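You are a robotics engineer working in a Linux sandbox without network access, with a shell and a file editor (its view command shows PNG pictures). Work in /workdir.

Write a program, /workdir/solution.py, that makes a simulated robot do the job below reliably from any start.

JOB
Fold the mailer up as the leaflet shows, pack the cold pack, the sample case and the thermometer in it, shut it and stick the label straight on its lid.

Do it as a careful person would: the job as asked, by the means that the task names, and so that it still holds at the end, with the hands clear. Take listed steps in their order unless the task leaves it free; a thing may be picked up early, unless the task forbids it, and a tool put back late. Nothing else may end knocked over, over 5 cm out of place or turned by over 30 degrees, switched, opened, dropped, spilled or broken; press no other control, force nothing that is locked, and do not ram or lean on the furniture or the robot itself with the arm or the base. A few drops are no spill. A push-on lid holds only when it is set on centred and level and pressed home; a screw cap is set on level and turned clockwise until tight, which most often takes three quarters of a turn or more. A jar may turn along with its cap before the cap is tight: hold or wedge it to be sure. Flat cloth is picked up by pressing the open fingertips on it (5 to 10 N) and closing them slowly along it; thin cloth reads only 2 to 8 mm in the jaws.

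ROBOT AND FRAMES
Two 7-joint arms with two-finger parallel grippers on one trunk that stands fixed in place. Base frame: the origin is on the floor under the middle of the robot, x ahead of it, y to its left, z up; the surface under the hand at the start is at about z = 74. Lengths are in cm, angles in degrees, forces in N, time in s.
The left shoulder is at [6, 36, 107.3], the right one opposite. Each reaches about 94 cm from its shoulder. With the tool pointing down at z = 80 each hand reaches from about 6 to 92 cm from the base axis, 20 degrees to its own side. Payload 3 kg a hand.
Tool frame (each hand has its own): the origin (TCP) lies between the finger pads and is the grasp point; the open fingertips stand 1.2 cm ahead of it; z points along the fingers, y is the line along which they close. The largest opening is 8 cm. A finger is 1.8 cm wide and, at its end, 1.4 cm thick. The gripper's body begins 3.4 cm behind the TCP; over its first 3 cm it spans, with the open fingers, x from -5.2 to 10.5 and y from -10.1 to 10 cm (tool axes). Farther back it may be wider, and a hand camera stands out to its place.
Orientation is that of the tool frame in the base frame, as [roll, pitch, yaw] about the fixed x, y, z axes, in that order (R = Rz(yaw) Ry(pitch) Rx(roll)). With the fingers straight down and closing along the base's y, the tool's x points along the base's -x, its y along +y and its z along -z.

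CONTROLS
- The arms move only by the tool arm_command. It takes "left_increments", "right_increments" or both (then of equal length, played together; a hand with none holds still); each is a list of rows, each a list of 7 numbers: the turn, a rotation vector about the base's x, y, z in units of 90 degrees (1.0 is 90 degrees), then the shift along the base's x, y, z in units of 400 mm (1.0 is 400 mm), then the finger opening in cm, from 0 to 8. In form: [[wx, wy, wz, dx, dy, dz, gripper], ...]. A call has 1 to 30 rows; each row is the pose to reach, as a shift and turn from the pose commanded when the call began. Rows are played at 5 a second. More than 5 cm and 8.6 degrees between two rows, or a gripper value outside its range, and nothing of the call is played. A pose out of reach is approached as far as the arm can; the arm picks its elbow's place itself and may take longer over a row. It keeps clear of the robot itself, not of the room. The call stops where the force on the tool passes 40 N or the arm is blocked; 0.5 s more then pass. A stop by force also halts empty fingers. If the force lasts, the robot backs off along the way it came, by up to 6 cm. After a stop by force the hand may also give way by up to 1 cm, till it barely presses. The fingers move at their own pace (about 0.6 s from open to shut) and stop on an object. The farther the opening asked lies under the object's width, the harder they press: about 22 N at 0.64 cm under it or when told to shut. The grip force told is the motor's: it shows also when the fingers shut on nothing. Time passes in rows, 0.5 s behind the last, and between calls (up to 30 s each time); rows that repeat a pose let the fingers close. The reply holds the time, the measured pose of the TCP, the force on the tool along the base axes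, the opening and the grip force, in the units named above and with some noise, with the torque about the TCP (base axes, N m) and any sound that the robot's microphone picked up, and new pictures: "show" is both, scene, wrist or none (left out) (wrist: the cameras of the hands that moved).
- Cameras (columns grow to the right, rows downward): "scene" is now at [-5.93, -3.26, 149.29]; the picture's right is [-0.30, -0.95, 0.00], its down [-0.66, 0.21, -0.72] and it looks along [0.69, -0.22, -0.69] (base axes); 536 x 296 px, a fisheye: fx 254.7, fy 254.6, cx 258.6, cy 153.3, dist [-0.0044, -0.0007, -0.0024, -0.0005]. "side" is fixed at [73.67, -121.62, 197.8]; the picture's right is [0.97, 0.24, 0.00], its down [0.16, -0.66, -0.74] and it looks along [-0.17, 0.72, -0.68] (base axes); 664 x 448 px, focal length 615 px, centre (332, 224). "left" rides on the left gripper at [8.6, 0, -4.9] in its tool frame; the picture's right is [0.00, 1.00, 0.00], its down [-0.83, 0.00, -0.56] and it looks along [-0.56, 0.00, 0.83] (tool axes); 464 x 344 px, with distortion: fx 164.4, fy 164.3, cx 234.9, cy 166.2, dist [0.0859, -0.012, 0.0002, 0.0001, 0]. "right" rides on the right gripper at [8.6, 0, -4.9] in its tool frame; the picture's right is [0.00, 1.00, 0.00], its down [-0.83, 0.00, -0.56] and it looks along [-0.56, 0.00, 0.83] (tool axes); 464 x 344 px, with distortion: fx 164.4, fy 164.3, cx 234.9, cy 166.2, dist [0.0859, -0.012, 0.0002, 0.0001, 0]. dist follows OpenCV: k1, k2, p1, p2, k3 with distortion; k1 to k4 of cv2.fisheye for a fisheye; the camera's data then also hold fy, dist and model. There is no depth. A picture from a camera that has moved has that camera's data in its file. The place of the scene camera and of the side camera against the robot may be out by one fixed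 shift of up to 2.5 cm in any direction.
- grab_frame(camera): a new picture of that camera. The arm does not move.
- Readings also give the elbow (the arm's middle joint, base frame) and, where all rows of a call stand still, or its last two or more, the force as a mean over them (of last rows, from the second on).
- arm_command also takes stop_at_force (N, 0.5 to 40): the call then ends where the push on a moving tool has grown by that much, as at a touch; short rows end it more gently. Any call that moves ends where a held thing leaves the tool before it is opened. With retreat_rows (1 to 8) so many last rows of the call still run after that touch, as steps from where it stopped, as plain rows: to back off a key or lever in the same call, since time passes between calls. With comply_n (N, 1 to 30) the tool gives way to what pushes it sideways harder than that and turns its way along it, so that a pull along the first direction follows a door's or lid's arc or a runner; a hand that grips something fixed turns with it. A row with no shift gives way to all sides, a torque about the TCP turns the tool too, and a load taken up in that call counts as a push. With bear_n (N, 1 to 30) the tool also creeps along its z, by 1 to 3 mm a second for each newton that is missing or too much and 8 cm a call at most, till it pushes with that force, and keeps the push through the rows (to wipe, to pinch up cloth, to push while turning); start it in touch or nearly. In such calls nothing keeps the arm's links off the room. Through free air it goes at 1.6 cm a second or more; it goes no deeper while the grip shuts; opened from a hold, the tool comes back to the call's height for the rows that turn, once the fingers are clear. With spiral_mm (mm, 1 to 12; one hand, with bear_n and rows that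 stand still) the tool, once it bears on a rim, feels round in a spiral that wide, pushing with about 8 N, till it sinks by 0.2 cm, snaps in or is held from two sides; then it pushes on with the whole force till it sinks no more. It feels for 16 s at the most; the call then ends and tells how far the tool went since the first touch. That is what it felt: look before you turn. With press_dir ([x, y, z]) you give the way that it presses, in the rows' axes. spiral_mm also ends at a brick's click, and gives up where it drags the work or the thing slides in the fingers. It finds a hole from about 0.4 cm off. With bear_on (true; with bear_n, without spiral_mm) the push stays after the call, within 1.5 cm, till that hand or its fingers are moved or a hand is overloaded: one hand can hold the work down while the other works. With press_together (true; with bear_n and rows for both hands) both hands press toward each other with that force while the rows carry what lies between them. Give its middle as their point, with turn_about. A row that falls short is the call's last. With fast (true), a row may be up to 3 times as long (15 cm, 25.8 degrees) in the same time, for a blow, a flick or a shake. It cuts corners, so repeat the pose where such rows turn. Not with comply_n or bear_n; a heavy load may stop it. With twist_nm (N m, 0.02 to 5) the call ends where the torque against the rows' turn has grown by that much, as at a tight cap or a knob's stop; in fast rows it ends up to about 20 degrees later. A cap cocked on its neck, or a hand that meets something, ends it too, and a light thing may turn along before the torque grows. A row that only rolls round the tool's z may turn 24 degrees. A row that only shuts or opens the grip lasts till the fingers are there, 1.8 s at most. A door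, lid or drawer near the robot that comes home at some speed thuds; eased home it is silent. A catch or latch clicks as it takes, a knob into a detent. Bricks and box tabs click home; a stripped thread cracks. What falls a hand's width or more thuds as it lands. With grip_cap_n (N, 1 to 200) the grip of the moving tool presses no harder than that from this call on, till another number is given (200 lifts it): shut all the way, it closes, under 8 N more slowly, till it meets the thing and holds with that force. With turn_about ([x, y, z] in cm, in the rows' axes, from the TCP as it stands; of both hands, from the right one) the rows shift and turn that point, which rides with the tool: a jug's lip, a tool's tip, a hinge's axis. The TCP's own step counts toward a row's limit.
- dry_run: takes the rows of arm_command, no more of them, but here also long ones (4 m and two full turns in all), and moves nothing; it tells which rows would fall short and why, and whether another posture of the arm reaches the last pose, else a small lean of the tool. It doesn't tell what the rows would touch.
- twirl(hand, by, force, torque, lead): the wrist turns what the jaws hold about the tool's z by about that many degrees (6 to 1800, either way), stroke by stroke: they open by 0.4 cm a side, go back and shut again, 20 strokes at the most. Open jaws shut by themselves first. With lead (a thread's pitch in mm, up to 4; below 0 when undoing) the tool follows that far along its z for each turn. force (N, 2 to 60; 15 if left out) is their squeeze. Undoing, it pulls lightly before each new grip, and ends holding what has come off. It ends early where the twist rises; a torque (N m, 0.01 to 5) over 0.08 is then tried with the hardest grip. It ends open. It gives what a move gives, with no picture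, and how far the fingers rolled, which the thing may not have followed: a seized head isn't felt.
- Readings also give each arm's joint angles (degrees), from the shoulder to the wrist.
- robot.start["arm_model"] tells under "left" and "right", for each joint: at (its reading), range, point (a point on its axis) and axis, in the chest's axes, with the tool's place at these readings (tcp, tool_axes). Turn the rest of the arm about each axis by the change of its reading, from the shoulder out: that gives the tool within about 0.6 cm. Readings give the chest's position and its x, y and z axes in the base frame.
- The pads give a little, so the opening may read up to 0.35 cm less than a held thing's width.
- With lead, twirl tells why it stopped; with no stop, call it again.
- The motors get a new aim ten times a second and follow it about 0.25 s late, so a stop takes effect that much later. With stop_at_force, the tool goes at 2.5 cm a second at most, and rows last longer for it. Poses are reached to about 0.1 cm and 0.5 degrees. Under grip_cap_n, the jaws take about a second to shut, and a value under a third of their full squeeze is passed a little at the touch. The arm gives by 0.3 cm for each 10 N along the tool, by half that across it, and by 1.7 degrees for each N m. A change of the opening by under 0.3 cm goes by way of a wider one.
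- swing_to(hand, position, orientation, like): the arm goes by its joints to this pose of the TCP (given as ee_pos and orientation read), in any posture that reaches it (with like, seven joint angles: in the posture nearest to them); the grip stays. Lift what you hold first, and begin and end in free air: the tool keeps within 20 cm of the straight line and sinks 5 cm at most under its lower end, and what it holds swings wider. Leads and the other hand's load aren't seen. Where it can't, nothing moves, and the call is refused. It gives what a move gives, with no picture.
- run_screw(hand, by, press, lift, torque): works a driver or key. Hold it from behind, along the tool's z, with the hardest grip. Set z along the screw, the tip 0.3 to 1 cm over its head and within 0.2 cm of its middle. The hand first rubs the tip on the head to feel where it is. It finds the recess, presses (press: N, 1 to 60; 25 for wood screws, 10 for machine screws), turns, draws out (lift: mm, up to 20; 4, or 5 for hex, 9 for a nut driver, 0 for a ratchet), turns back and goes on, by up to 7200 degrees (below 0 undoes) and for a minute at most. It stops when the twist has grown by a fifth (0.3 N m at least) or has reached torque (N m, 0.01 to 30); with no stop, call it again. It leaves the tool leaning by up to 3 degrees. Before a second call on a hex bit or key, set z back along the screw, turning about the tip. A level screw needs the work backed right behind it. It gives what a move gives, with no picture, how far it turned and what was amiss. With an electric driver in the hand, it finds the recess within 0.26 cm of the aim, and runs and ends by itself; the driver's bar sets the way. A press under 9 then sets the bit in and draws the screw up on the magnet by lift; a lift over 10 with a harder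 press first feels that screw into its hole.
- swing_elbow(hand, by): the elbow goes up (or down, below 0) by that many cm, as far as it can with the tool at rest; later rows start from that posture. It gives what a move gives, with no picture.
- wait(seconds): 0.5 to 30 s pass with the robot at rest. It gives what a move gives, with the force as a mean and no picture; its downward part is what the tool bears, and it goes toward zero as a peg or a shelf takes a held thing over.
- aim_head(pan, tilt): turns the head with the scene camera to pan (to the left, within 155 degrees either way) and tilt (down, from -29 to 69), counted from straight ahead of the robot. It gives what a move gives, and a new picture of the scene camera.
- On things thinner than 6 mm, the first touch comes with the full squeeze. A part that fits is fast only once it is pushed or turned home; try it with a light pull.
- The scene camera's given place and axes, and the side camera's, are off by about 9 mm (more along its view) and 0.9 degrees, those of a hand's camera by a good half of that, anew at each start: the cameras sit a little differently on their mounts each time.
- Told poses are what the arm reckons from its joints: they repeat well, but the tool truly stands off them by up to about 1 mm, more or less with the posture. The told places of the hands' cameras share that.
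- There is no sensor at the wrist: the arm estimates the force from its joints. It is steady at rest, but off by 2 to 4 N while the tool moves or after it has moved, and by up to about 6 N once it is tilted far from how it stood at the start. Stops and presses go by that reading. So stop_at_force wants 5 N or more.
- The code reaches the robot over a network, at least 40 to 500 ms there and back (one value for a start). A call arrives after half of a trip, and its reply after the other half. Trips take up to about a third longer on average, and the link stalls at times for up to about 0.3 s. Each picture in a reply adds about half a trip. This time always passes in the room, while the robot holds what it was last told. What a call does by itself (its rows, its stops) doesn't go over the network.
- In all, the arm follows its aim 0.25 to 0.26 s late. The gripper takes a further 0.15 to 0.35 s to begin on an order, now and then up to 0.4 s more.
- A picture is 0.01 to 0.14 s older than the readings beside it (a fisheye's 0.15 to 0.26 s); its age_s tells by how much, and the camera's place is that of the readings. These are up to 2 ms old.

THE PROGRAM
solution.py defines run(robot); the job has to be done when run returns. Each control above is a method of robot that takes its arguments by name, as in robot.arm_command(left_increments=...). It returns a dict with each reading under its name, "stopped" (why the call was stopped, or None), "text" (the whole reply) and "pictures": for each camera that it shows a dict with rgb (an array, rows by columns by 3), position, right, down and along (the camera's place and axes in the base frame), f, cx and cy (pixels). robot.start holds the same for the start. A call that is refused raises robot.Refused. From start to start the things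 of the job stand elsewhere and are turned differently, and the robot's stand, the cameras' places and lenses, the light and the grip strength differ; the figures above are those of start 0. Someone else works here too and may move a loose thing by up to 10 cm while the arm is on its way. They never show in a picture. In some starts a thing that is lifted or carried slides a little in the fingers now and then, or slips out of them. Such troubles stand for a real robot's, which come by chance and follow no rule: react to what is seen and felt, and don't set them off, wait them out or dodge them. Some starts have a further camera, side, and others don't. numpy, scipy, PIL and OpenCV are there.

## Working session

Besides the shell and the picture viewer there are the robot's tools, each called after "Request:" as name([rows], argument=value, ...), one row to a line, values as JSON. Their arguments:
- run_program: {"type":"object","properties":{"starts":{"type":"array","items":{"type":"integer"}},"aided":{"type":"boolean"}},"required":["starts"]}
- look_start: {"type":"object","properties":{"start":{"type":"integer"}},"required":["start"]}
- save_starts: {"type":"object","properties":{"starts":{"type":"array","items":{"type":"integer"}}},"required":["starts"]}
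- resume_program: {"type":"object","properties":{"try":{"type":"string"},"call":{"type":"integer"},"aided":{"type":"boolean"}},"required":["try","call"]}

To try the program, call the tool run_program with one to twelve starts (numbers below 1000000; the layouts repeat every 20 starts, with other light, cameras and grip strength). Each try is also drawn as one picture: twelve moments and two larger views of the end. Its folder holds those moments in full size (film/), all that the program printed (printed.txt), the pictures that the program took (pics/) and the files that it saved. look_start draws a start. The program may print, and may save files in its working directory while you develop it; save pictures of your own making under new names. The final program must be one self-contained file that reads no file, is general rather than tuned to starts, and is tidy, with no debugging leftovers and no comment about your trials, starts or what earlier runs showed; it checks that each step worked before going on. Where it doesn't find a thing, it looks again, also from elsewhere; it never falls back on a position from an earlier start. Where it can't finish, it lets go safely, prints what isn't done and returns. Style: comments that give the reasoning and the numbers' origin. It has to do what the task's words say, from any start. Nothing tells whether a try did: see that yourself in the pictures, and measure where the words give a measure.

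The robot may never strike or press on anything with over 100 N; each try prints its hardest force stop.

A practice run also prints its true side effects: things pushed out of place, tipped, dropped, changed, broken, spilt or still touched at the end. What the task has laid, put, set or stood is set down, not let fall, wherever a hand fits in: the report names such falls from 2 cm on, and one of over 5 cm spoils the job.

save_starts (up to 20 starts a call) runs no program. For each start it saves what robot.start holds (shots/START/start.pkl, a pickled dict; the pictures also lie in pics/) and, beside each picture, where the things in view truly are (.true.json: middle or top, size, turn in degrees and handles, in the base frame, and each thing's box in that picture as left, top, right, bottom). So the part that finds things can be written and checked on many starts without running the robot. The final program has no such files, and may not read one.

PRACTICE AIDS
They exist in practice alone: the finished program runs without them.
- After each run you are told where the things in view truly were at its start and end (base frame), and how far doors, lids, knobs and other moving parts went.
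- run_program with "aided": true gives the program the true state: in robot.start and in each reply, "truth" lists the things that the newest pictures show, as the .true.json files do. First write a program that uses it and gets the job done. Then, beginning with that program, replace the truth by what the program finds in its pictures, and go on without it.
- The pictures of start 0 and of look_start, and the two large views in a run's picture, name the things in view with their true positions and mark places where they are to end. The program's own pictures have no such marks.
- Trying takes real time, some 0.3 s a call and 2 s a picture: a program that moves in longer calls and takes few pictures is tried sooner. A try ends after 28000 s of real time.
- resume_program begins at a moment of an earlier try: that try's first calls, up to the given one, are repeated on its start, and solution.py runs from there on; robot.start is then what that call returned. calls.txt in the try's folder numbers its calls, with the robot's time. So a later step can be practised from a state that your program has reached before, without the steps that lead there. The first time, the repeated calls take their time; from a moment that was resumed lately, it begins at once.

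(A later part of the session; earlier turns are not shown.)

```bash
cd /workdir; cat src/p3_rig.py src/p4_scene.py
```

```text
# ---------------------------------------------------------------------------------------- arms

FULL_GRIP = 200      # this cap on the grip's force lifts it
EASY, HARD = 5, 80   # marks on the scale of Arm.strain
NECK = (-6, 0)       # where the robot's head stands, between the elbows
LOST_LOAD = 'left the tool'   # a harmless stop: card that turns between the fingers causes it too


def cut_up(ways, step=4.0, turn=8.0):
    """Cuts the hands' ways into rows of at most `step` cm and `turn` degrees, kept in time."""
    count = max(map(len, ways.values()))
    ways = {hand: way + way[-1:] * (count - len(way)) for hand, way in ways.items()}
    rows = []
    for i in range(count - 1):
        legs = {h: (way[i], way[i + 1], turn_between(way[i].R, way[i + 1].R)) for h, way in ways.items()}
        parts = int(np.ceil(max(max(np.linalg.norm(b.tip - a.tip) / step, np.linalg.norm(w) / turn, 1)
                                for a, b, w in legs.values())))
        for k in np.arange(1, parts + 1) / parts:
            rows.append({h: Pose(a.tip + k * (b.tip - a.tip),
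                                 Rotation.from_rotvec(k * w, degrees=True).as_matrix() @ a.R, b.grip)
                         for h, (a, b, w) in legs.items()})
    return rows


class Arm:
    """One arm's kinematics, to foresee where the robot is going to put its joints and its elbow."""

    def __init__(self, hand, start):
        self.hand, self.model = hand, start['arm_model'][hand]
        self.chest = np.array(start['chest position'])
        self.shoulder = self.chest + self.model['point'][0]
        self.low, self.high = np.transpose(self.model['range'])

    def forward(self, joints):
        """The fingertips' place, the tool axes, a point on each joint, and the Jacobian."""
        model, R, shift, points, pivots = self.model, np.eye(3), self.chest, [], []
        for point, axis, angle in zip(np.array(model['point']), model['axis'], joints - model['at']):
            points.append(R @ point + shift)
            pivots.append(R @ axis)
            R = R @ rot(axis, angle)
            shift = points[-1] - R @ point
        R, tcp = R @ np.transpose(model['tool_axes']), R @ model['tcp'] + shift
        tip = tcp + TIP * R[:, 2]
        return tip, R, np.array(points), np.c_[np.radians(np.cross(pivots, tip - points)), pivots].T

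    def line(self, joints):
        """The middles of balls, 11 cm wide, that fill the shoulder (2), elbow, forearm (5) and wrist."""
        tip, R, points, jacobian = self.forward(joints)
        pivots = SIGN[self.hand] * jacobian[3:].T   # the left arm is the right one's mirror image
        forearm = np.array([(-32, 0), (-24, 1), (-16, 5), (-8, 7), (0, 7.5), (0, 0)]) @ pivots[4:6]
        return np.vstack([points[0] + np.outer([-6, 6], pivots[1]), points[3], points[4] + forearm,
                          tip - np.outer([25, 19, 13], R[:, 2])])

    def solve(self, joints, pose):
        """Joint angles for a pose, or None. Like the robot, it changes them as little as it can."""
        for _ in range(40):
            tip, R, _, jacobian = self.forward(joints)
            error = np.r_[pose.tip - tip, turn_between(R, pose.R)]
            if abs(error).max() < 0.05:
                return joints
            change = np.linalg.pinv(jacobian) @ error
            joints = joints + change / max(1, abs(change).max() / 15)
        return None

    def elbow_way(self, joints, sign, count):
        """A chain of postures, 10 degrees apart, that leave the hand where it is."""
        pose, way = Pose(*self.forward(joints)[:2], 0), None
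        for _ in range(count):
            free = np.linalg.svd(self.forward(joints)[3])[2][-1]
            way = free * (sign if way is None else np.sign(free @ way))
            joints = self.solve(joints + 10 * way, pose)
            if joints is None:
                return
            yield joints

    def postures(self, pose):
        """Joint angles for a pose, all round the elbow's circle; some are past the joints' ends."""
        middle = (self.low + self.high) / 2
        for forearm, wrist in ((0, 55), (150, -10)):   # close to the shoulder, the wrist has to flip over
            first = self.solve(np.array([20, 10, 0, 125, forearm, wrist, -45.]), pose)
            if first is not None:
                for joints in (first, *self.elbow_way(first, 1, 25), *self.elbow_way(first, -1, 25)):
                    yield wrap(joints - middle) + middle

    def strain(self, joints, other):
        """How awkward a posture is, beside the other arm's line. From HARD on it is not to be had."""
        line, play = self.line(joints), np.minimum(joints - self.low, self.high - joints)
        # Each margin is 0 at its limit and 1 where it begins to matter. The room's wall stands
        # 17.5 cm beside the left shoulder, and an elbow bulges by 11.
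        margins = np.r_[(play - 1) / 6, (abs(self.shoulder[1]) + 6.5 - abs(line[2, 1])) / 5,
                        np.hypot(*line[2, :2] - NECK) / 12 - 1, (cdist(line, other).min() - 11) / 4,
                        (cdist(line[:2], line[4:]).min() - 12) / 4]
        twist = (joints[2] / 25) ** 2 + (joints[4] / 30) ** 2   # of the upper arm and of the forearm
        return HARD * np.sum(np.maximum(0, 1 - margins) ** 2) + twist

    def relief(self, joints, other, worth):
        """The postures that lead to a nearby easier one, if that takes off enough strain."""
        strain = self.strain(joints, other)
        options = [(strain - worth, [])]
        for sign in (1, -1) if strain > worth else ():
            chain = []
            for posture in self.elbow_way(joints, sign, 12):
                chain, there = chain + [posture], self.strain(posture, other)
                if there > strain + 3:
                    break
                options.append((there + 0.4 * len(chain), chain))
        return min(options, key=lambda option: option[0])[1]

    def follow(self, joints, pose, other):
        """The posture for a next pose (or None), and whether the robot would find it by itself.

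        Near a singular posture its joints race, and may end up with the wrist flipped over.
        """
        own_choice = self.solve(joints, pose)
        if own_choice is None or abs(own_choice - joints).max() < 25:
            return own_choice, True
        return min([own_choice, *self.postures(pose)],
                   key=lambda near: np.linalg.norm(near - joints) + self.strain(near, other)), False

    def forecast(self, joints, poses, other):
        """The worst strain on a way, with the elbow swung as the need arises."""
        worst = 0
        for pose in poses:
            before, (joints, _) = joints, self.follow(joints, pose, other)
            if joints is None or abs(joints - before).max() > 60 or worst > 2 * HARD:
                return np.inf
            joints = [joints, *self.relief(joints, other, EASY)][-1]
            worst = max(worst, self.strain(joints, other))
        return worst


class Rig:
    """Moves the hands to absolute poses; the robot itself only takes steps from its last aim."""

    def __init__(self, robot):
        self.robot = robot
        self.reading = robot.start
        self.arms = {hand: Arm(hand, robot.start) for hand in HANDS}
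        self.mount = {hand: np.zeros(6) for hand in HANDS}   # each camera's error, once measured
        self.cast = {hand: np.zeros(3) for hand in HANDS}    # the table top's tints in each camera
        self.aim = {hand: self.pose(hand) for hand in HANDS}
        self.clicks = 0

    def pose(self, hand):
        R = Rotation.from_euler('xyz', self.reading[hand + '_orientation'], degrees=True).as_matrix()
        return Pose(self.reading[hand + '_ee_pos'] + TIP * R[:, 2], R, self.opening(hand))

    def opening(self, hand):
        return self.reading[hand + '_opening']

    def force(self, hand):
        return np.array(self.reading[hand + '_contact_force'])

    def joints(self, hand):
        return np.array(self.reading[hand + '_joint angles'])

    def line(self, hand):
        return self.arms[hand].line(self.joints(hand))

    def shape(self):
        """Blocks round both hands and forearms, which hide things from the cameras."""
        blocks, ball = [], 7.5 * np.r_[np.eye(3), -np.eye(3)]
        for hand in HANDS:
            pose, line = self.pose(hand), self.line(hand)
            blocks += [pose.tip + block @ pose.R.T for block in hand_shape(pose.grip)]
            blocks += [np.r_[a + ball, b + ball] for a, b in zip(line[2:], line[3:-1])]
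        return blocks

    def posture(self, hand, pose, *then):
        """The easiest joint angles for a pose and a way on from there (or None), and their strain."""
        arm, other = self.arms[hand], self.line(OTHER[hand])
        way = [row[hand] for row in cut_up({hand: [pose, *then]})]
        kinds = []
        for joints in sorted(arm.postures(pose), key=lambda joints: arm.strain(joints, other)):
            if len(kinds) < 1 + 3 * bool(then) and all(np.linalg.norm(joints - kind) > 80 for kind in kinds):
                kinds.append(joints)
        return min(((joints, arm.forecast(joints, [pose] + way, other) + k) for k, joints in enumerate(kinds)),
                   key=lambda option: option[1], default=(None, np.inf))

    def sync(self, *hands):
        """Aims where the hands stand, as the robot does with both of them after any stop."""
        for hand in hands:
            self.aim[hand] = self.pose(hand)._replace(grip=self.aim[hand].grip)

    def play(self, rows, **options):
        """One call of the robot. Returns why it stopped, if it did."""
        for hand in rows[0]:
            start = self.aim[hand]
            options[hand + '_increments'] = [
                [*turn_between(start.R, p.R) / 90,
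                 *(p.tip - start.tip - TIP * (p.R - start.R)[:, 2]) / 40, float(np.clip(p.grip, 0, 8))]
                for p in (row[hand] for row in rows)]
        self.reading = self.robot.arm_command(**options)
        self.aim.update(rows[-1])
        self.clicks += self.reading['text'].count('click')
        if self.reading['stopped']:
            self.sync(*HANDS)
        return self.reading['stopped']

    def easy_rows(self, rows, worth):
        """Swings the elbows, if the first row needs that; tells how many rows then go without it.

        Left to itself, a wrist that is pushed toward its shoulder swivels round like a castor,
        into the other arm's way, and an elbow wanders out to the wall.
        """
        joints = {hand: self.joints(hand) for hand in HANDS}
        for count, row in enumerate(rows):
            for hand, arm in sorted(self.arms.items(), key=lambda entry: entry[0] not in row):
                other = self.arms[OTHER[hand]].line(joints[OTHER[hand]])
                before = joints[hand]
                if hand in row:
                    joints[hand], smooth = arm.follow(before, row[hand], other)
                    if joints[hand] is None or abs(joints[hand] - before).max() > 60:
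                        raise OutOfReach('a pose is out of reach')
                    if not smooth:
                        if count:
                            return count
                        self.go_by_joints(hand, row[hand], joints[hand])
                for joints[hand] in arm.relief(joints[hand], other, worth):
                    if count:
                        return count
                    self.go_by_joints(hand, self.aim[hand], joints[hand])
                if arm.strain(joints[hand], other) > max(1.5 * HARD, arm.strain(before, other) + 1):
                    raise OutOfReach('the arm cannot go that way')
        return len(rows)

    def together(self, ways, step=4.0, turn=8.0, rest=0):
        """Moves hands through lists of poses, then lets them rest for some rows."""
        rows = cut_up({hand: [self.aim[hand], *way] for hand, way in ways.items()}, step, turn)
        rows += rows[-1:] * rest
        aims, restarts = dict(self.aim), 0
        while rows:
            call = rows[:self.easy_rows(rows[:30], EASY if step > 0.7 else 4 * EASY)]   # fine work is left in peace
            stopped = self.play(call)
            # Card that slips under a resting hand reads as a knock. Go on, and give that hand its push back.
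            harmless = stopped and (LOST_LOAD in stopped or 'force' in stopped and
                                    any(f'({hand} hand)' in stopped for hand in HANDS if hand not in ways))
            if harmless and restarts < 4:
                restarts += 1
                rows = [{**aims, **row} for row in rows[np.argmin([self.distance(row) for row in call]):]]
                continue
            if stopped:
                raise Failed('the arm stopped: ' + stopped)
            if 'out of reach' in self.reading['text']:
                short = self.distance(call[-1])
                for hand in ways:
                    if f'{hand} hand out of reach' in self.reading['text']:
                        self.sync(hand)
                if short > 1:
                    raise OutOfReach('a pose is out of reach')
            rows = rows[len(call):]

    def distance(self, row):
        """How far the hands are from a row; 5 degrees count as 1 cm."""
        return max(np.linalg.norm(p.tip - self.pose(h).tip)
                   + np.linalg.norm(turn_between(p.R, self.pose(h).R)) / 5 for h, p in row.items())

    def move(self, hand, *poses, **pace):
        self.together({hand: list(poses)}, **pace)

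    def shift(self, hand, by, **pace):
        self.move(hand, self.aim[hand]._replace(tip=self.aim[hand].tip + by), **pace)

    def travel(self, hand, pose):
        """Goes through free air: straight if that is easy, or if there is no room to swing."""
        height = min(self.aim[hand].tip[2], pose.tip[2]) - TABLE_Z   # a swing may dip by up to 5 cm
        way = [row[hand] for row in cut_up({hand: [self.aim[hand], pose]})]
        strain = self.arms[hand].forecast(self.joints(hand), way, self.line(OTHER[hand]))
        if height > 8.5 and strain > (HARD / 3 if height > 11 else HARD):
            self.swing(hand, pose)
        self.move(hand, pose)

    def rise(self, hand, height):
        for stop in (min(12, height), height):
            aim = self.aim[hand]
            if aim.tip[2] < TABLE_Z + stop - 0.1:
                self.travel(hand, aim._replace(tip=np.r_[aim.tip[:2], TABLE_Z + stop]))

    def draw_back(self, hand, by):
        self.shift(hand, -by * self.aim[hand].R[:, 2])

    def grip(self, hand, opening):
        self.move(hand, self.aim[hand]._replace(grip=opening), rest=3)
        return self.opening(hand)

    def squeeze(self, hand, force, opening=0):
        """Sets the grip's greatest force from now on, and works the fingers with it."""
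        self.play([{hand: self.aim[hand]._replace(grip=opening)}] * 7, grip_cap_n=force)

    def touch(self, hand, depth, force=5):
        """Lowers the hand till it feels a force; returns the fingertips' height, or None."""
< truncated lines 293-343 >
...d on its own side, above the raised lid's height, with its elbow up."""
        aim, side = self.aim[hand], -SIGN[hand]
        outward = 8 + 22 * max(0, side * aim.R[1, 2])   # farther if its wrist leans toward the other arm
        self.travel(hand, aim._replace(tip=BASE.point([50, side * min(side * aim.tip[1] + outward, 31), 28])))
        self.swing(hand, BASE.pose([47, 31 * side, 28], axes(180), aim.grip))

    def look(self, hand):
        self.reading = {**self.reading, **self.robot.grab_frame(camera=hand)}
        return View(self.reading['pictures'][hand], hand, self)

    def look_at(self, hand, target, azimuth, pitch, distance):
        """Takes a picture of a point. The camera looks straight down at a pitch of 34 degrees."""
        R = axes(azimuth, azimuth + 180, pitch)
        camera = target - distance * R @ CAMERA_ALONG
        tip = camera - R @ (CAMERA_AT - TIP * Z)
        # With the wrist under 38 cm from the shoulder, the elbow would swing back toward the wall.
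        ahead, aside, _ = tip - 22 * R[:, 2] - self.arms[hand].shoulder
        tip[0] += max(0, np.sqrt(max(0, 38 ** 2 - aside ** 2)) - ahead)
        pose = Pose(tip, R, 8)   # open fingers hide least
        if np.linalg.norm(turn_between(self.aim[hand].R, R)) > 75 or abs(self.joints(hand)[2]) > 15:
            self.swing(hand, pose)
        if self.distance({hand: pose}) > 1:
            self.travel(hand, pose)
        if self.opening(hand) < 7.5:
            self.grip(hand, 8)
        return self.look(hand)



# ------------------------------------------------------------------------------- what is where

GRID = np.stack(np.meshgrid(np.arange(10., 95), np.arange(-60., 65), TABLE_Z, indexing='ij'), -1)[:, :, 0]
GRID_X, GRID_Y = GRID[..., 0], GRID[..., 1]
WORK_PLACE = np.array([48, -3, -90])   # both arms reach the mailer well here, with its front to them

# What the card and the hands sweep in each step (mailer's frame), from their sizes and poses.
FLAPS = [rect(-23.5, 23.5, -6.4, 6.4), rect(-16, 16, -9, 17)]
FLAT = [rect(-23.5, 23.5, -6.4, 6.4), rect(-16, 16, -12.7, 23), rect(-9, 9, 23, 31)]
ROOM = {'front wall': [rect(-4, 4, -20.5, 0)],
        'back wall': FLAT + [rect(-23.5, 23.5, 0, 14)],
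        'left flap': FLAPS + [rect(-43, 0, -8, 4)],
        'right ears': FLAPS + [rect(0, 29, -17, 0), rect(0, 32, 0, 20)],
        'left roll': FLAPS + [rect(-42, 27, -6, 6)],
        'right flap': [rect(0, 30, -13, 17), rect(0, 36, -9, 5)],
        'box': [rect(-47, 14, -8, 17)]}


def from_above(views, material, height=0):
    """A material's mean rating at each centimetre of a level plane."""
    total, count = 0, 0.1
    for view in views:
        pixels = view.project(GRID + height * Z)
        total = total + sample(view.rating[material] * view.clear, pixels)
        count = count + sample(view.clear, pixels)
    return total / count


def peak(image, width):
    """Where a grid's mean over a square of this width stands out most, and that mean."""
    mean, surround = (cv2.blur(image.astype(np.float32), (k, k)).ravel() for k in (width, width + 10))
    best = np.argmax(mean - surround / 2)
    return GRID.reshape(-1, 3)[best] * [1, 1, 0], mean[best]


def distance_to(points, frame, rects):
    """How far each point lies outside some rectangles, seen from above; below 0 inside one."""
    local, rects = frame.local(points)[..., None, :2], np.array(rects)
    outside = np.maximum(rects[:, 0] - local, local - rects[:, 2])
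    return (np.linalg.norm(np.maximum(outside, 0), axis=-1) + np.minimum(outside.max(-1), 0)).min(-1)


def footprint(name):
    return [block_shape(ITEMS[name])[0][:4, :2]]


def apart(a, b, period=360):
    """How much two frames differ; 5 degrees count as 1 cm."""
    return np.linalg.norm(a.origin - b.origin) + abs(wrap(a.yaw - b.yaw, period)) / 5


def facing(yaw):
    """The mailer's yaw, counted so that a half turn takes its front round by the left."""
    return wrap(yaw + 130) - 130


def best_matches(inside, round_it, rects):
    """Where rectangles cover most of one rating and have least of another round them, for each 60 degrees."""
    near, matches = GRID[:17, :17] - GRID[8, 8] * [1, 1, 0], []
    for yaw in range(-90, 90, 10):
        gap = distance_to(near, Frame(0, 0, yaw), rects)
        core, ring = ramp(gap, 0.5, -0.5), ramp(abs(gap - 1.5), 1, 0)
        score = cv2.filter2D(inside, -1, core / core.sum()) - cv2.filter2D(round_it, -1, ring / ring.sum())
        matches.append((score.max(), *GRID.reshape(-1, 3)[score.argmax(), :2], yaw))
    return [Frame(*max(matches[k:k + 6])[1:]) for k in (0, 6, 12)]


def fit_block(view, material, size, frame, reach=0):
    """The frame of a block that lies within reach of where it is expected, and how well it fits."""
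    shape, place, z = block_shape(size), frame.place(), frame.origin[2]
    if reach:
        place = search(view, material, shape, around(place, reach, 2, range(-90, 90, 30)), z, 1)
    # From close by, rounded edges lie several pixels inside the block's outline.
    scale = np.clip(view.focal[0] / view.depth(frame.origin) / 7, 1, 3)
    place, share = fit_outline([view], material, lambda place: [view.pixels(shape, Frame(*place, z))],
                               place, np.array([1, 1, 20]), np.round(scale * np.array([6, 6, 4, 3])))
    return Frame(*place, z), share


class Scene:
    """What the pictures have shown of the table and the things on it."""

    def __init__(self, rig):
        self.rig = rig
        self.edge = self.leaflet = None   # x of the table's front edge and of the leaflet's foot
        self.wall = self.leaflet_end = None   # y of the room's wall and of the leaflet's left end
        self.box = self.label = None
        self.folds = {name: 0.0 for name in PANELS if name != 'floor'}
        self.locked = {}                  # the folds that the tabs hold at a known angle
        self.items = {}                   # those that still lie on the table

    def calibrate(self, hand):
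        """Finds the flat blank, and from four sights of it how the camera sits on its mount."""
        rig, s, blank = self.rig, SIGN[hand], mailer_shape({})
        overview = rig.look_at(hand, BASE.point([48, -10 * s, 0]), 180, 30, 48)
        tints = sample(overview.tints(), overview.project(GRID))[(abs(GRID_X - 52) < 13) & (abs(GRID_Y) < 40)]
        green = (abs(tints[:, 0] + 0.085) < 0.165) & (tints[:, 1] > -0.1)
        if not green.any():
            raise Failed('the table top is not in sight')
        rig.cast[hand] = np.median(tints[green], 0)
        overview.set_cast(rig.cast[hand])
        place = search(overview, 'card', blank, around([45, 0, 0], 15, 5, range(0, 360, 20)))
        views = [overview] + [rig.look_at(hand, Frame(*place).point(6 * Y), 180 + s * turn, pitch, 35)
                              for turn, pitch in ((-40, 10), (90, 15), (160, 5))]
        rig.home(hand)

        def draw(values):
            for view in views:
                view.set_mount(values[3:])
            return [view.pixels(blank, Frame(*values[:3])) for view in views]
        spread = np.array([3, 3, 5, 0.5, 0.5, 0.5, 0.6, 0.6, 0.6])   # the mount's is in the task's text
        values, share = fit_outline(views, 'card', draw, np.r_[place, np.zeros(6)], spread, (12, 9, 6, 4, 3))
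        if share < 0.8:
            raise Failed('the flat mailer is not clearly in sight')
        self.box, rig.mount[hand] = Frame(*values[:3]), values[3:]
        return views

    def survey(self):
        for hand in HANDS:
            self.rig.home(hand)
        views = self.calibrate('right') + self.calibrate('left')
        views.append(self.rig.look_at('left', BASE.point([46, 30, 0]), 180, 30, 42))
        top = (from_above(views, 'table') > 0.5).astype(np.uint8)
        top = cv2.morphologyEx(top, cv2.MORPH_OPEN, np.ones((5, 5))) > 0
        self.edge = np.quantile(np.where(top, GRID_X, 99).min(0)[top.any(0)], 0.3) - 0.5
        self.wall = np.median(np.where(top, GRID_Y, -99).max(1)[top.any(1)]) + 0.5
        paper = (from_above(views, 'item') > 0.4) & (GRID_X > self.edge + 40)
        self.leaflet = np.quantile(np.where(paper, GRID_X, 99).min(0)[abs(GRID_Y[0]) < 13], 0.3) - 0.5
        past_foot = (abs(GRID_X - self.leaflet - 4) < 2) & (GRID_Y > 0)
        self.leaflet_end = np.where(top & past_foot, GRID_Y, self.wall).min()
        for name in ITEMS:
            if not self.spot_item(name, views[-1]):
                self.find_item(name)
        self.find_label(views)
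        for hand in HANDS:
            self.rig.home(hand)

    def table_top(self, margin):
        """The grid's part that is this far from the table's edge, the wall and the leaflet."""
        beside = (GRID_Y > self.leaflet_end + margin) & (GRID_X < self.leaflet + 12 - margin)
        return ((GRID_X > self.edge + margin) & (GRID_Y < self.wall - margin)
                & (beside | (GRID_X < self.leaflet - margin)))

    def spot_item(self, name, view, where=True):
        """Tells whether a picture shows an item on some part of the table, and notes its place."""
        def rating(frame):
            return np.average(own, weights=ramp(distance_to(GRID, frame, footprint(name)), 0, -0.5) + 1e-9)
        where &= self.table_top(0.5) & (GRID_Y > self.box.origin[1] - 14)
        where &= distance_to(GRID, self.box, [FLOOR]) > 0
        own, any_item = (from_above([view], kind, ITEMS[name][2] - 0.5) * where for kind in (name, 'item'))
        own *= self.room_for(name) > 0
        before = self.items.get(name)
        guesses = best_matches(own, any_item, footprint(name)) + [before]
        frame, share = max((fit_block(view, 'item', ITEMS[name], guess) for guess in guesses if guess),
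                           key=lambda fit: fit[1] + rating(fit[0]))
        unmoved = before is not None and apart(frame, before, 180) < 1.5   # then glare may hide its colour
        found = share > 0.6 and (rating(frame) > 0.3 or unmoved)
        if found:
            self.items[name] = frame
        return found

    def room_for(self, name):
        """How far each point of the grid is from the other items."""
        return np.min([distance_to(GRID, frame, footprint(other))
                       for other, frame in self.items.items() if other != name] or [99], 0)

    def find_item(self, name):
        """Looks for an item from one place after another: glare or the fingers may hide it."""
        for spot in ((46, 30), (60, 38), (44, 16), (64, 22), (46, 0)):
            if self.spot_item(name, self.rig.look_at('left', BASE.point([*spot, 0]), 180, 30, 38)):
                return
        raise Failed(f'the {name} is not in sight')

    def find_label(self, views):
        """The label is the white patch over the dark feeder; its free end points away from that."""
        feeder = from_above(views, 'feeder') * (GRID_X > self.edge + 2) * (abs(GRID_Y + 32) < 20)
        place, _ = peak(feeder, 11)
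        near = np.hypot(GRID_X - place[0], GRID_Y - place[1]) < 13
        place, _ = peak(from_above(views, 'paper', LABEL_Z - TABLE_Z) * near, 7)
        self.label = Frame(*place, LABEL_Z)
        view = self.see_label()
        turned = Frame(*self.label.place() + [0, 0, 180], LABEL_Z)
        self.label = max(self.label, turned, key=lambda frame: view.cover('feeder', [slab(FEEDER, 0)], frame))

    def see_label(self):
        for azimuth, pitch, distance in ((180, 30, 24), (225, 15, 28), (150, 10, 32)):
            view = self.rig.look_at('right', self.label.origin, azimuth, pitch, distance)
            frame, share = fit_block(view, 'paper', LABEL, self.label, 4)
            if share > 0.7:
                self.label = frame
                return view
        raise Failed('the label is not in sight on its feeder')

    def fit_box(self, view, place, unsure):
        """Fits the mailer's place and all its folds; the unsure ones may be far off."""
        folds = {**self.folds, **self.locked}
        unsure = [name for name in unsure if name not in self.locked]
        for name in unsure:
            folds[name] += max(range(-120, 21, 10), key=lambda by: view.cover(
                'card', mailer_shape({**folds, name: folds[name] + by}), Frame(*place)) - 0.3 * abs(by)
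                if folds[name] + by > -10 else -np.inf)

        def draw(values):
            return [view.pixels(mailer_shape(dict(zip(folds, values[3:]))), Frame(*values[:3]))]
        spread = np.array([1, 1, 3] + [10 if name in unsure else 3 for name in folds])
        return fit_outline([view], 'card', draw, [*place, *folds.values()], spread)

    def see_box(self, view, *unsure):
        fits = [self.fit_box(view, self.box.place(), unsure)]
        if fits[0][1] < 0.92:   # someone may have moved it, or creases may have sprung back
            moved = search(view, 'card', mailer_shape(self.folds), around(self.box.place(), 10, 5, (-25, 0, 25)))
            creased = [name for name in self.folds if name in unsure or self.folds[name] > 20]
            fits += [self.fit_box(view, *guess) for guess in
                     ((moved, unsure), (self.box.place(), 2 * creased), (moved, 2 * creased))]
        best = max(share for _, share in fits)
        if best > 0.85:   # the earlier fits assume less, so they go first if they are about as good
            values = next(values for values, share in fits if share > best - 0.02)
            self.box, self.folds = Frame(*values[:3]), dict(zip(self.folds, values[3:]))
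        return best > 0.85

    def crowding(self, place, rects):
        """By how much the rectangles would come nearer than 1.5 cm to what stands on the table."""
        frame = Frame(*place)
        corners = frame.point(slab(np.concatenate(rects), 0))
        rim = np.concatenate([np.linspace(a, b, 5) for a, b in zip(FEEDER, np.roll(FEEDER, 1, 0))])
        gaps = [distance_to(self.label.point(slab(rim, 0)), frame, rects).min(),
                self.leaflet - corners[:, 0].max(), self.wall - corners[:, 1].max(),
                frame.point(3 * Y)[0] - self.edge - 10]   # its weight stays well on the table
        return np.maximum(0, 1.5 - np.array(gaps)).sum()

    def roomy(self, place, rects, reach):
        return min(around(place, reach, 1, [0]),
                   key=lambda near: 20 * self.crowding(near, rects) + np.linalg.norm((near - place) * [2, 1, 0]))

    def way(self, start, step):
        """Places that lead the mailer to one with room for a step; none if it has room already."""
        start = np.r_[start[:2], facing(start[2])]
        goal = self.roomy(WORK_PLACE, ROOM[step], 22)
        if self.crowding(start, ROOM[step]) < 0.5 and np.all(abs(start - goal) < [4, 5, 5]):
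            return []
        places = [start]
        for left in range(int(np.max(abs(goal - start) / [3, 3, 8])) + 1, 1, -1):
            places.append(self.roomy(places[-1] + (goal - places[-1]) / left,
                                     FLAT if step == 'back wall' else FLAPS, 6 * (step != 'box')))
        return places[1:] + [goal]
```

```bash
cd /workdir; sed -n 288,346p src/p3_rig.py; cat src/p5_poses.py
```

```text
        """Sets the grip's greatest force from now on, and works the fingers with it."""
        self.play([{hand: self.aim[hand]._replace(grip=opening)}] * 7, grip_cap_n=force)

    def touch(self, hand, depth, force=5):
        """Lowers the hand till it feels a force; returns the fingertips' height, or None."""
        down = raised(self.aim[hand], -depth)
        rows = cut_up({hand: [self.aim[hand], down]}, 0.08)   # a stop comes 0.25 s late: 1 mm at this pace
        for i in range(0, len(rows), 30):
            if self.play(rows[i:i + 30], stop_at_force=force):
                return self.pose(hand).tip[2] - TABLE_Z
        return None

    def trim(self, hand, pose):
        """Moves to a pose and takes out the millimetre by which the arm may miss it."""
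        self.move(hand, pose, step=0.15)
        for _ in range(2):
            error = pose.tip - self.pose(hand).tip
            if abs(error[2]) > 0.025 or np.linalg.norm(error) > 0.07:
                self.shift(hand, error, step=0.15)

    def press(self, hand, pose, force):
        """Sets the fingers down on card that lies about 0.4 cm under a pose, and pushes on it."""
        self.move(hand, raised(pose, 6), pose)
        free = self.force(hand)
        if self.touch(hand, 1.5) is None:
            raise Failed('the fingers met nothing')
        for share in (0.5, 0.9, 1):   # arm and card give 0.45 cm for 10 N; any side push is let out
            self.shift(hand, 0.045 * (self.force(hand) - free - share * force * Z), step=0.15)

    def swing(self, hand, pose, *then):
        """Goes through free air by the joints, into the easiest posture for what is to follow."""
        joints, strain = self.posture(hand, pose, *then)
        if strain > 2 * HARD:
            raise OutOfReach('a pose is out of reach')
        if not self.go_by_joints(hand, pose, joints):
            self.move(hand, pose._replace(grip=self.aim[hand].grip))

    def go_by_joints(self, hand, pose, joints):
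        """Tells whether the robot has found a way into that posture."""
        try:
            self.reading = self.robot.swing_to(
                hand=hand, position=(pose.tip - TIP * pose.R[:, 2]).tolist(), like=joints.tolist(),
                orientation=Rotation.from_matrix(pose.R).as_euler('xyz', degrees=True).tolist())
        except self.robot.Refused:
            return False
        self.aim[hand], stopped = pose._replace(grip=self.aim[hand].grip), self.reading['stopped']
        if stopped:
            other = {OTHER[hand]: self.aim[OTHER[hand]]}
            self.sync(*HANDS)
            if LOST_LOAD not in stopped:
                raise Failed('the arm stopped: ' + stopped)
            self.play([other])
        return not stopped

    def home(self, hand):
        """Parks a hand on its own side, above the raised lid's height, with its elbow up."""
        aim, side = self.aim[hand], -SIGN[hand]
        outward = 8 + 22 * max(0, side * aim.R[1, 2])   # farther if its wrist leans toward the other arm
        self.travel(hand, aim._replace(tip=BASE.point([50, side * min(side * aim.tip[1] + outward, 31), 28])))


# ------------------------------------------------------------------ where the hands meet the card
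# Fingertips and card grip each other too well to slide, so each pose follows one spot of a panel
# round its crease. The hands' turns and leans keep their wide bodies off the lid and each other.

def front_pose(box, u, angle, grip=0, height=3.55):
    """Pinching the front wall; near an end the hand leans outward, to make room for the other one."""
    return box.pose([u, -HALF_DEPTH - height * cosd(angle), CARD / 2 + height * sind(angle)],
                    rot(X, 90 - angle) @ mirrored('right' if u > 0 else 'left', 0, 0, 1.5 * abs(u) - 2.5), grip)


def side_pose(box, hand, grip=0, back=0):
    """Pinching a locked side wall, ahead of where the lid's wing comes down."""
    R = axes(-90, -90, 10)
    return box.pose([9.97 * SIGN[hand], -3.6, 4.4] - back * R[:, 2], R, grip)


# (wall, is it upright): the opening, then rows of the ear's angle and the hand's axes there.
# Opened wide, one finger pushes while the hand's body stays away from the lid.
EAR_HANDS = {
    ('front', False): (0, [(0, -20, -27, 27), (40, -20, -17, 24), (90, -20, 0, 16), (130, -20, 0, 12)]),
    ('back', False): (8, [(0, -47, -33, 30), (40, -66, -32, 27), (90, -100, -22, 22), (130, -102, -50, 13),
                          (170, -102, -70, 15)]),
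    ('front', True): (8, [(40, -70, -10, 14), (90, -75, 0, 12), (130, -85, 20, 10), (170, -85, 50, 12)]),
    ('back', True): (8, [(40, -56, -38, 24), (90, -68, -50, 26), (130, -80, -68, 25), (170, -102, -78, 24)])}


def ear_pose(box, hand, wall, slope, angle, gap=0, out=0, up=0):
    """A finger behind an ear, 4.6 cm from its crease, on a wall that stands at this slope."""
    s, end, upright = SIGN[hand], 1 if wall == 'back' else -1, slope > 80
    grip, table = EAR_HANDS[wall, upright]
    angles, *columns = zip(*table)
    R = mirrored(hand, *(np.interp(angle, angles, column) for column in columns))
    height = 3.55
    if wall == 'back' and not upright:   # that wall leans far back, and gives way to the push
        slope -= np.interp(angle, [110, 170], [0, 9])
        height = np.interp(angle, [0, 40, 90], [4.7, 3.9, 3.5])
    inward = np.array([0, -end * sind(slope), cosd(slope)])
    normal, along = inward * cosd(angle) - s * X * sind(angle), s * X * cosd(angle) + inward * sind(angle)
    half = FINGER / 2 if grip else FINGER
    stand_off = (slab(rect(-HALF_WIDTH, HALF_WIDTH, -half, half), -1.7) @ R.T @ normal).max()
    crease = [(10 + out) * s, end * (HALF_DEPTH + height * cosd(slope)), CARD / 2 + up + height * sind(slope)]
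    finger = crease + 4.6 * along - (stand_off + CARD / 2 + gap) * normal
    return box.pose(finger - s * (grip / 2 + FINGER - half) * R[:, 1], R, grip)


def both_ears_pose(box, hand, slope, up=0):
    """A fingertip on the cut corner of each of two ears that are folded in by about 70 degrees."""
    inward, height = 4.75 * sind(68), 5.25
    return box.pose([12 * SIGN[hand], height * cosd(slope) + inward * (1 - sind(slope)),
                     CARD / 2 + height * sind(slope) + inward * cosd(slope) + up],
                    mirrored(hand, -14, 0, 30), 1.2)


def flap_point(outer, inner, along):
    """(u, z) on the outside of a side's inner wall, with its two walls at these slopes."""
    crease = [10.3, CARD / 2] + 6.33 * unit(outer) + 0.67 * unit((outer + inner) / 2)
    return crease + along * unit(inner) + CARD / 2 * unit(inner - 90)


def scoop_pose(box, hand, outer, inner, out=0, up=0, v=-4.5, overlap=1.7):
    """The end of a side flap lying on the pad of the lower finger of a leaning, open hand."""
    lean = 35
    u, z = flap_point(outer, inner, 6.3) - overlap * unit(max(inner, 90 - lean)) - 4 * unit(-lean)
    return box.pose([(u + out) * SIGN[hand], v, z + up], mirrored(hand, -90, 0, lean), 8)


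def roll_pose(box, hand, outer, inner, lean, along, out=0, up=0):
    """One finger rolls the inner wall over; from half way on the other one backs the outer wall."""
    over = flap_point(outer, inner, along - FINGER)
    grip = 4 if inner < 160 else (CARD / 2 + ([10.3, CARD / 2] - over) @ unit(outer - 90)) / sind(outer + lean)
    if inner < 90 - lean:      # the flap's end lies on the finger's back
        pad = flap_point(outer, inner, 6.2) - (6.2 - along) * unit(90 - lean) + FINGER * unit(-lean)
    elif inner < 180 - lean:   # the tip's outer edge pushes
        pad = flap_point(outer, inner, along) + FINGER * unit(-lean)
    else:                      # its inner edge pushes
        pad = over
    u, z = pad + grip / 2 * unit(-lean)
    return box.pose([(u + out) * SIGN[hand], 0, z + up], mirrored(hand, -90, 0, lean), grip)


# Stages for roll_pose(): two to get to a flap in each state, and some to get it over the ears; then down.
ROLL = {'raised': [(40, 45, 25, 4.8, 3, 7), (40, 45, 25, 4.8, 2), (45, 65, 30, 4.8), (55, 90, 35, 4.4),
                   (75, 120, 35, 4.4), (88, 145, 35, 4.4)],
        'sprung': [(36, 160, 38, 7, 6, 8), (36, 160, 38, 7, 0.5, 0.6), (45, 160, 38, 6), (70, 180, 35, 4.4)],
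        'stuck': [(80, 190, 20, 6, 3, 9), (80, 190, 20, 6, 0.5, 1.5), (85, 200, 20, 5.5)]}
ROLL_DOWN = [(90, 165, 35, 4.4), (90, 180, 35, 4.4), (90, 200, 28, 4.4), (90, 215, 12, 5), (90, 225, 4, 5.5),
             (90, 238, 0, 5.7)]


def lid_edge_pose(box, hand, u, v, grip):
    """A nearly level hand astride the side of the open lid; v counts from the lid's plane."""
    return box.hinged(HALF_DEPTH, -2).pose([u * SIGN[hand], HALF_DEPTH + v, 13.25],
                                           mirrored(hand, 180, 0, 76), grip)


def wing_pose(box, hand, angle, gap=0, out=0):
    """The front finger pushes a wing round; past 90 degrees the other one backs the lid."""
    lever = 4.5 if angle <= 90 else 3.1
    u, v = [9.37, 0] + lever * unit(-angle) + CARD / 2 * unit(90 - angle)
    pad = v + gap + FINGER * (angle <= 90) - np.interp(angle, [0, 15, 90], [0, 1.1, 0])
    grip = 4 if angle <= 90 else 0.5 - pad
    return lid_edge_pose(box, hand, u + out, pad + grip / 2, grip)


def tuck_point(lid, tuck, along, off=0):
    """(v, z) on the tuck, with the lid open by one angle and the tuck folded by the other."""
    return [6.62, 6.45] + LID * unit(180 - lid) + along * unit(180 - lid + tuck) + off * unit(90 - lid + tuck)


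def tuck_pinch_pose(box, lid, tuck, grip=0, along=1.7):
    return box.pose([5, *tuck_point(lid, tuck, along)], rot(X, 90 - lid + tuck) @ axes(0), grip)


def tuck_push_pose(box, lid, tuck, gap=0):
    """The back of the left hand's finger on the tuck: first on its edge, then on its face."""
    slope = lid - tuck
    forward, outward = np.interp(slope, [-80, -20], [14, 0]), np.interp(slope, [-45, -10], [20, 0])
    if slope > 0:
        v, z = tuck_point(lid, tuck, TUCK, CARD / 2) + [0.45, gap]
    else:
        v, z = tuck_point(lid, tuck, 4, CARD / 2 + gap) - FINGER * unit(forward)
    return box.pose([0, v, z + HALF_WIDTH * sind(outward)], rot(X, forward) @ axes(180, 180, outward))
```

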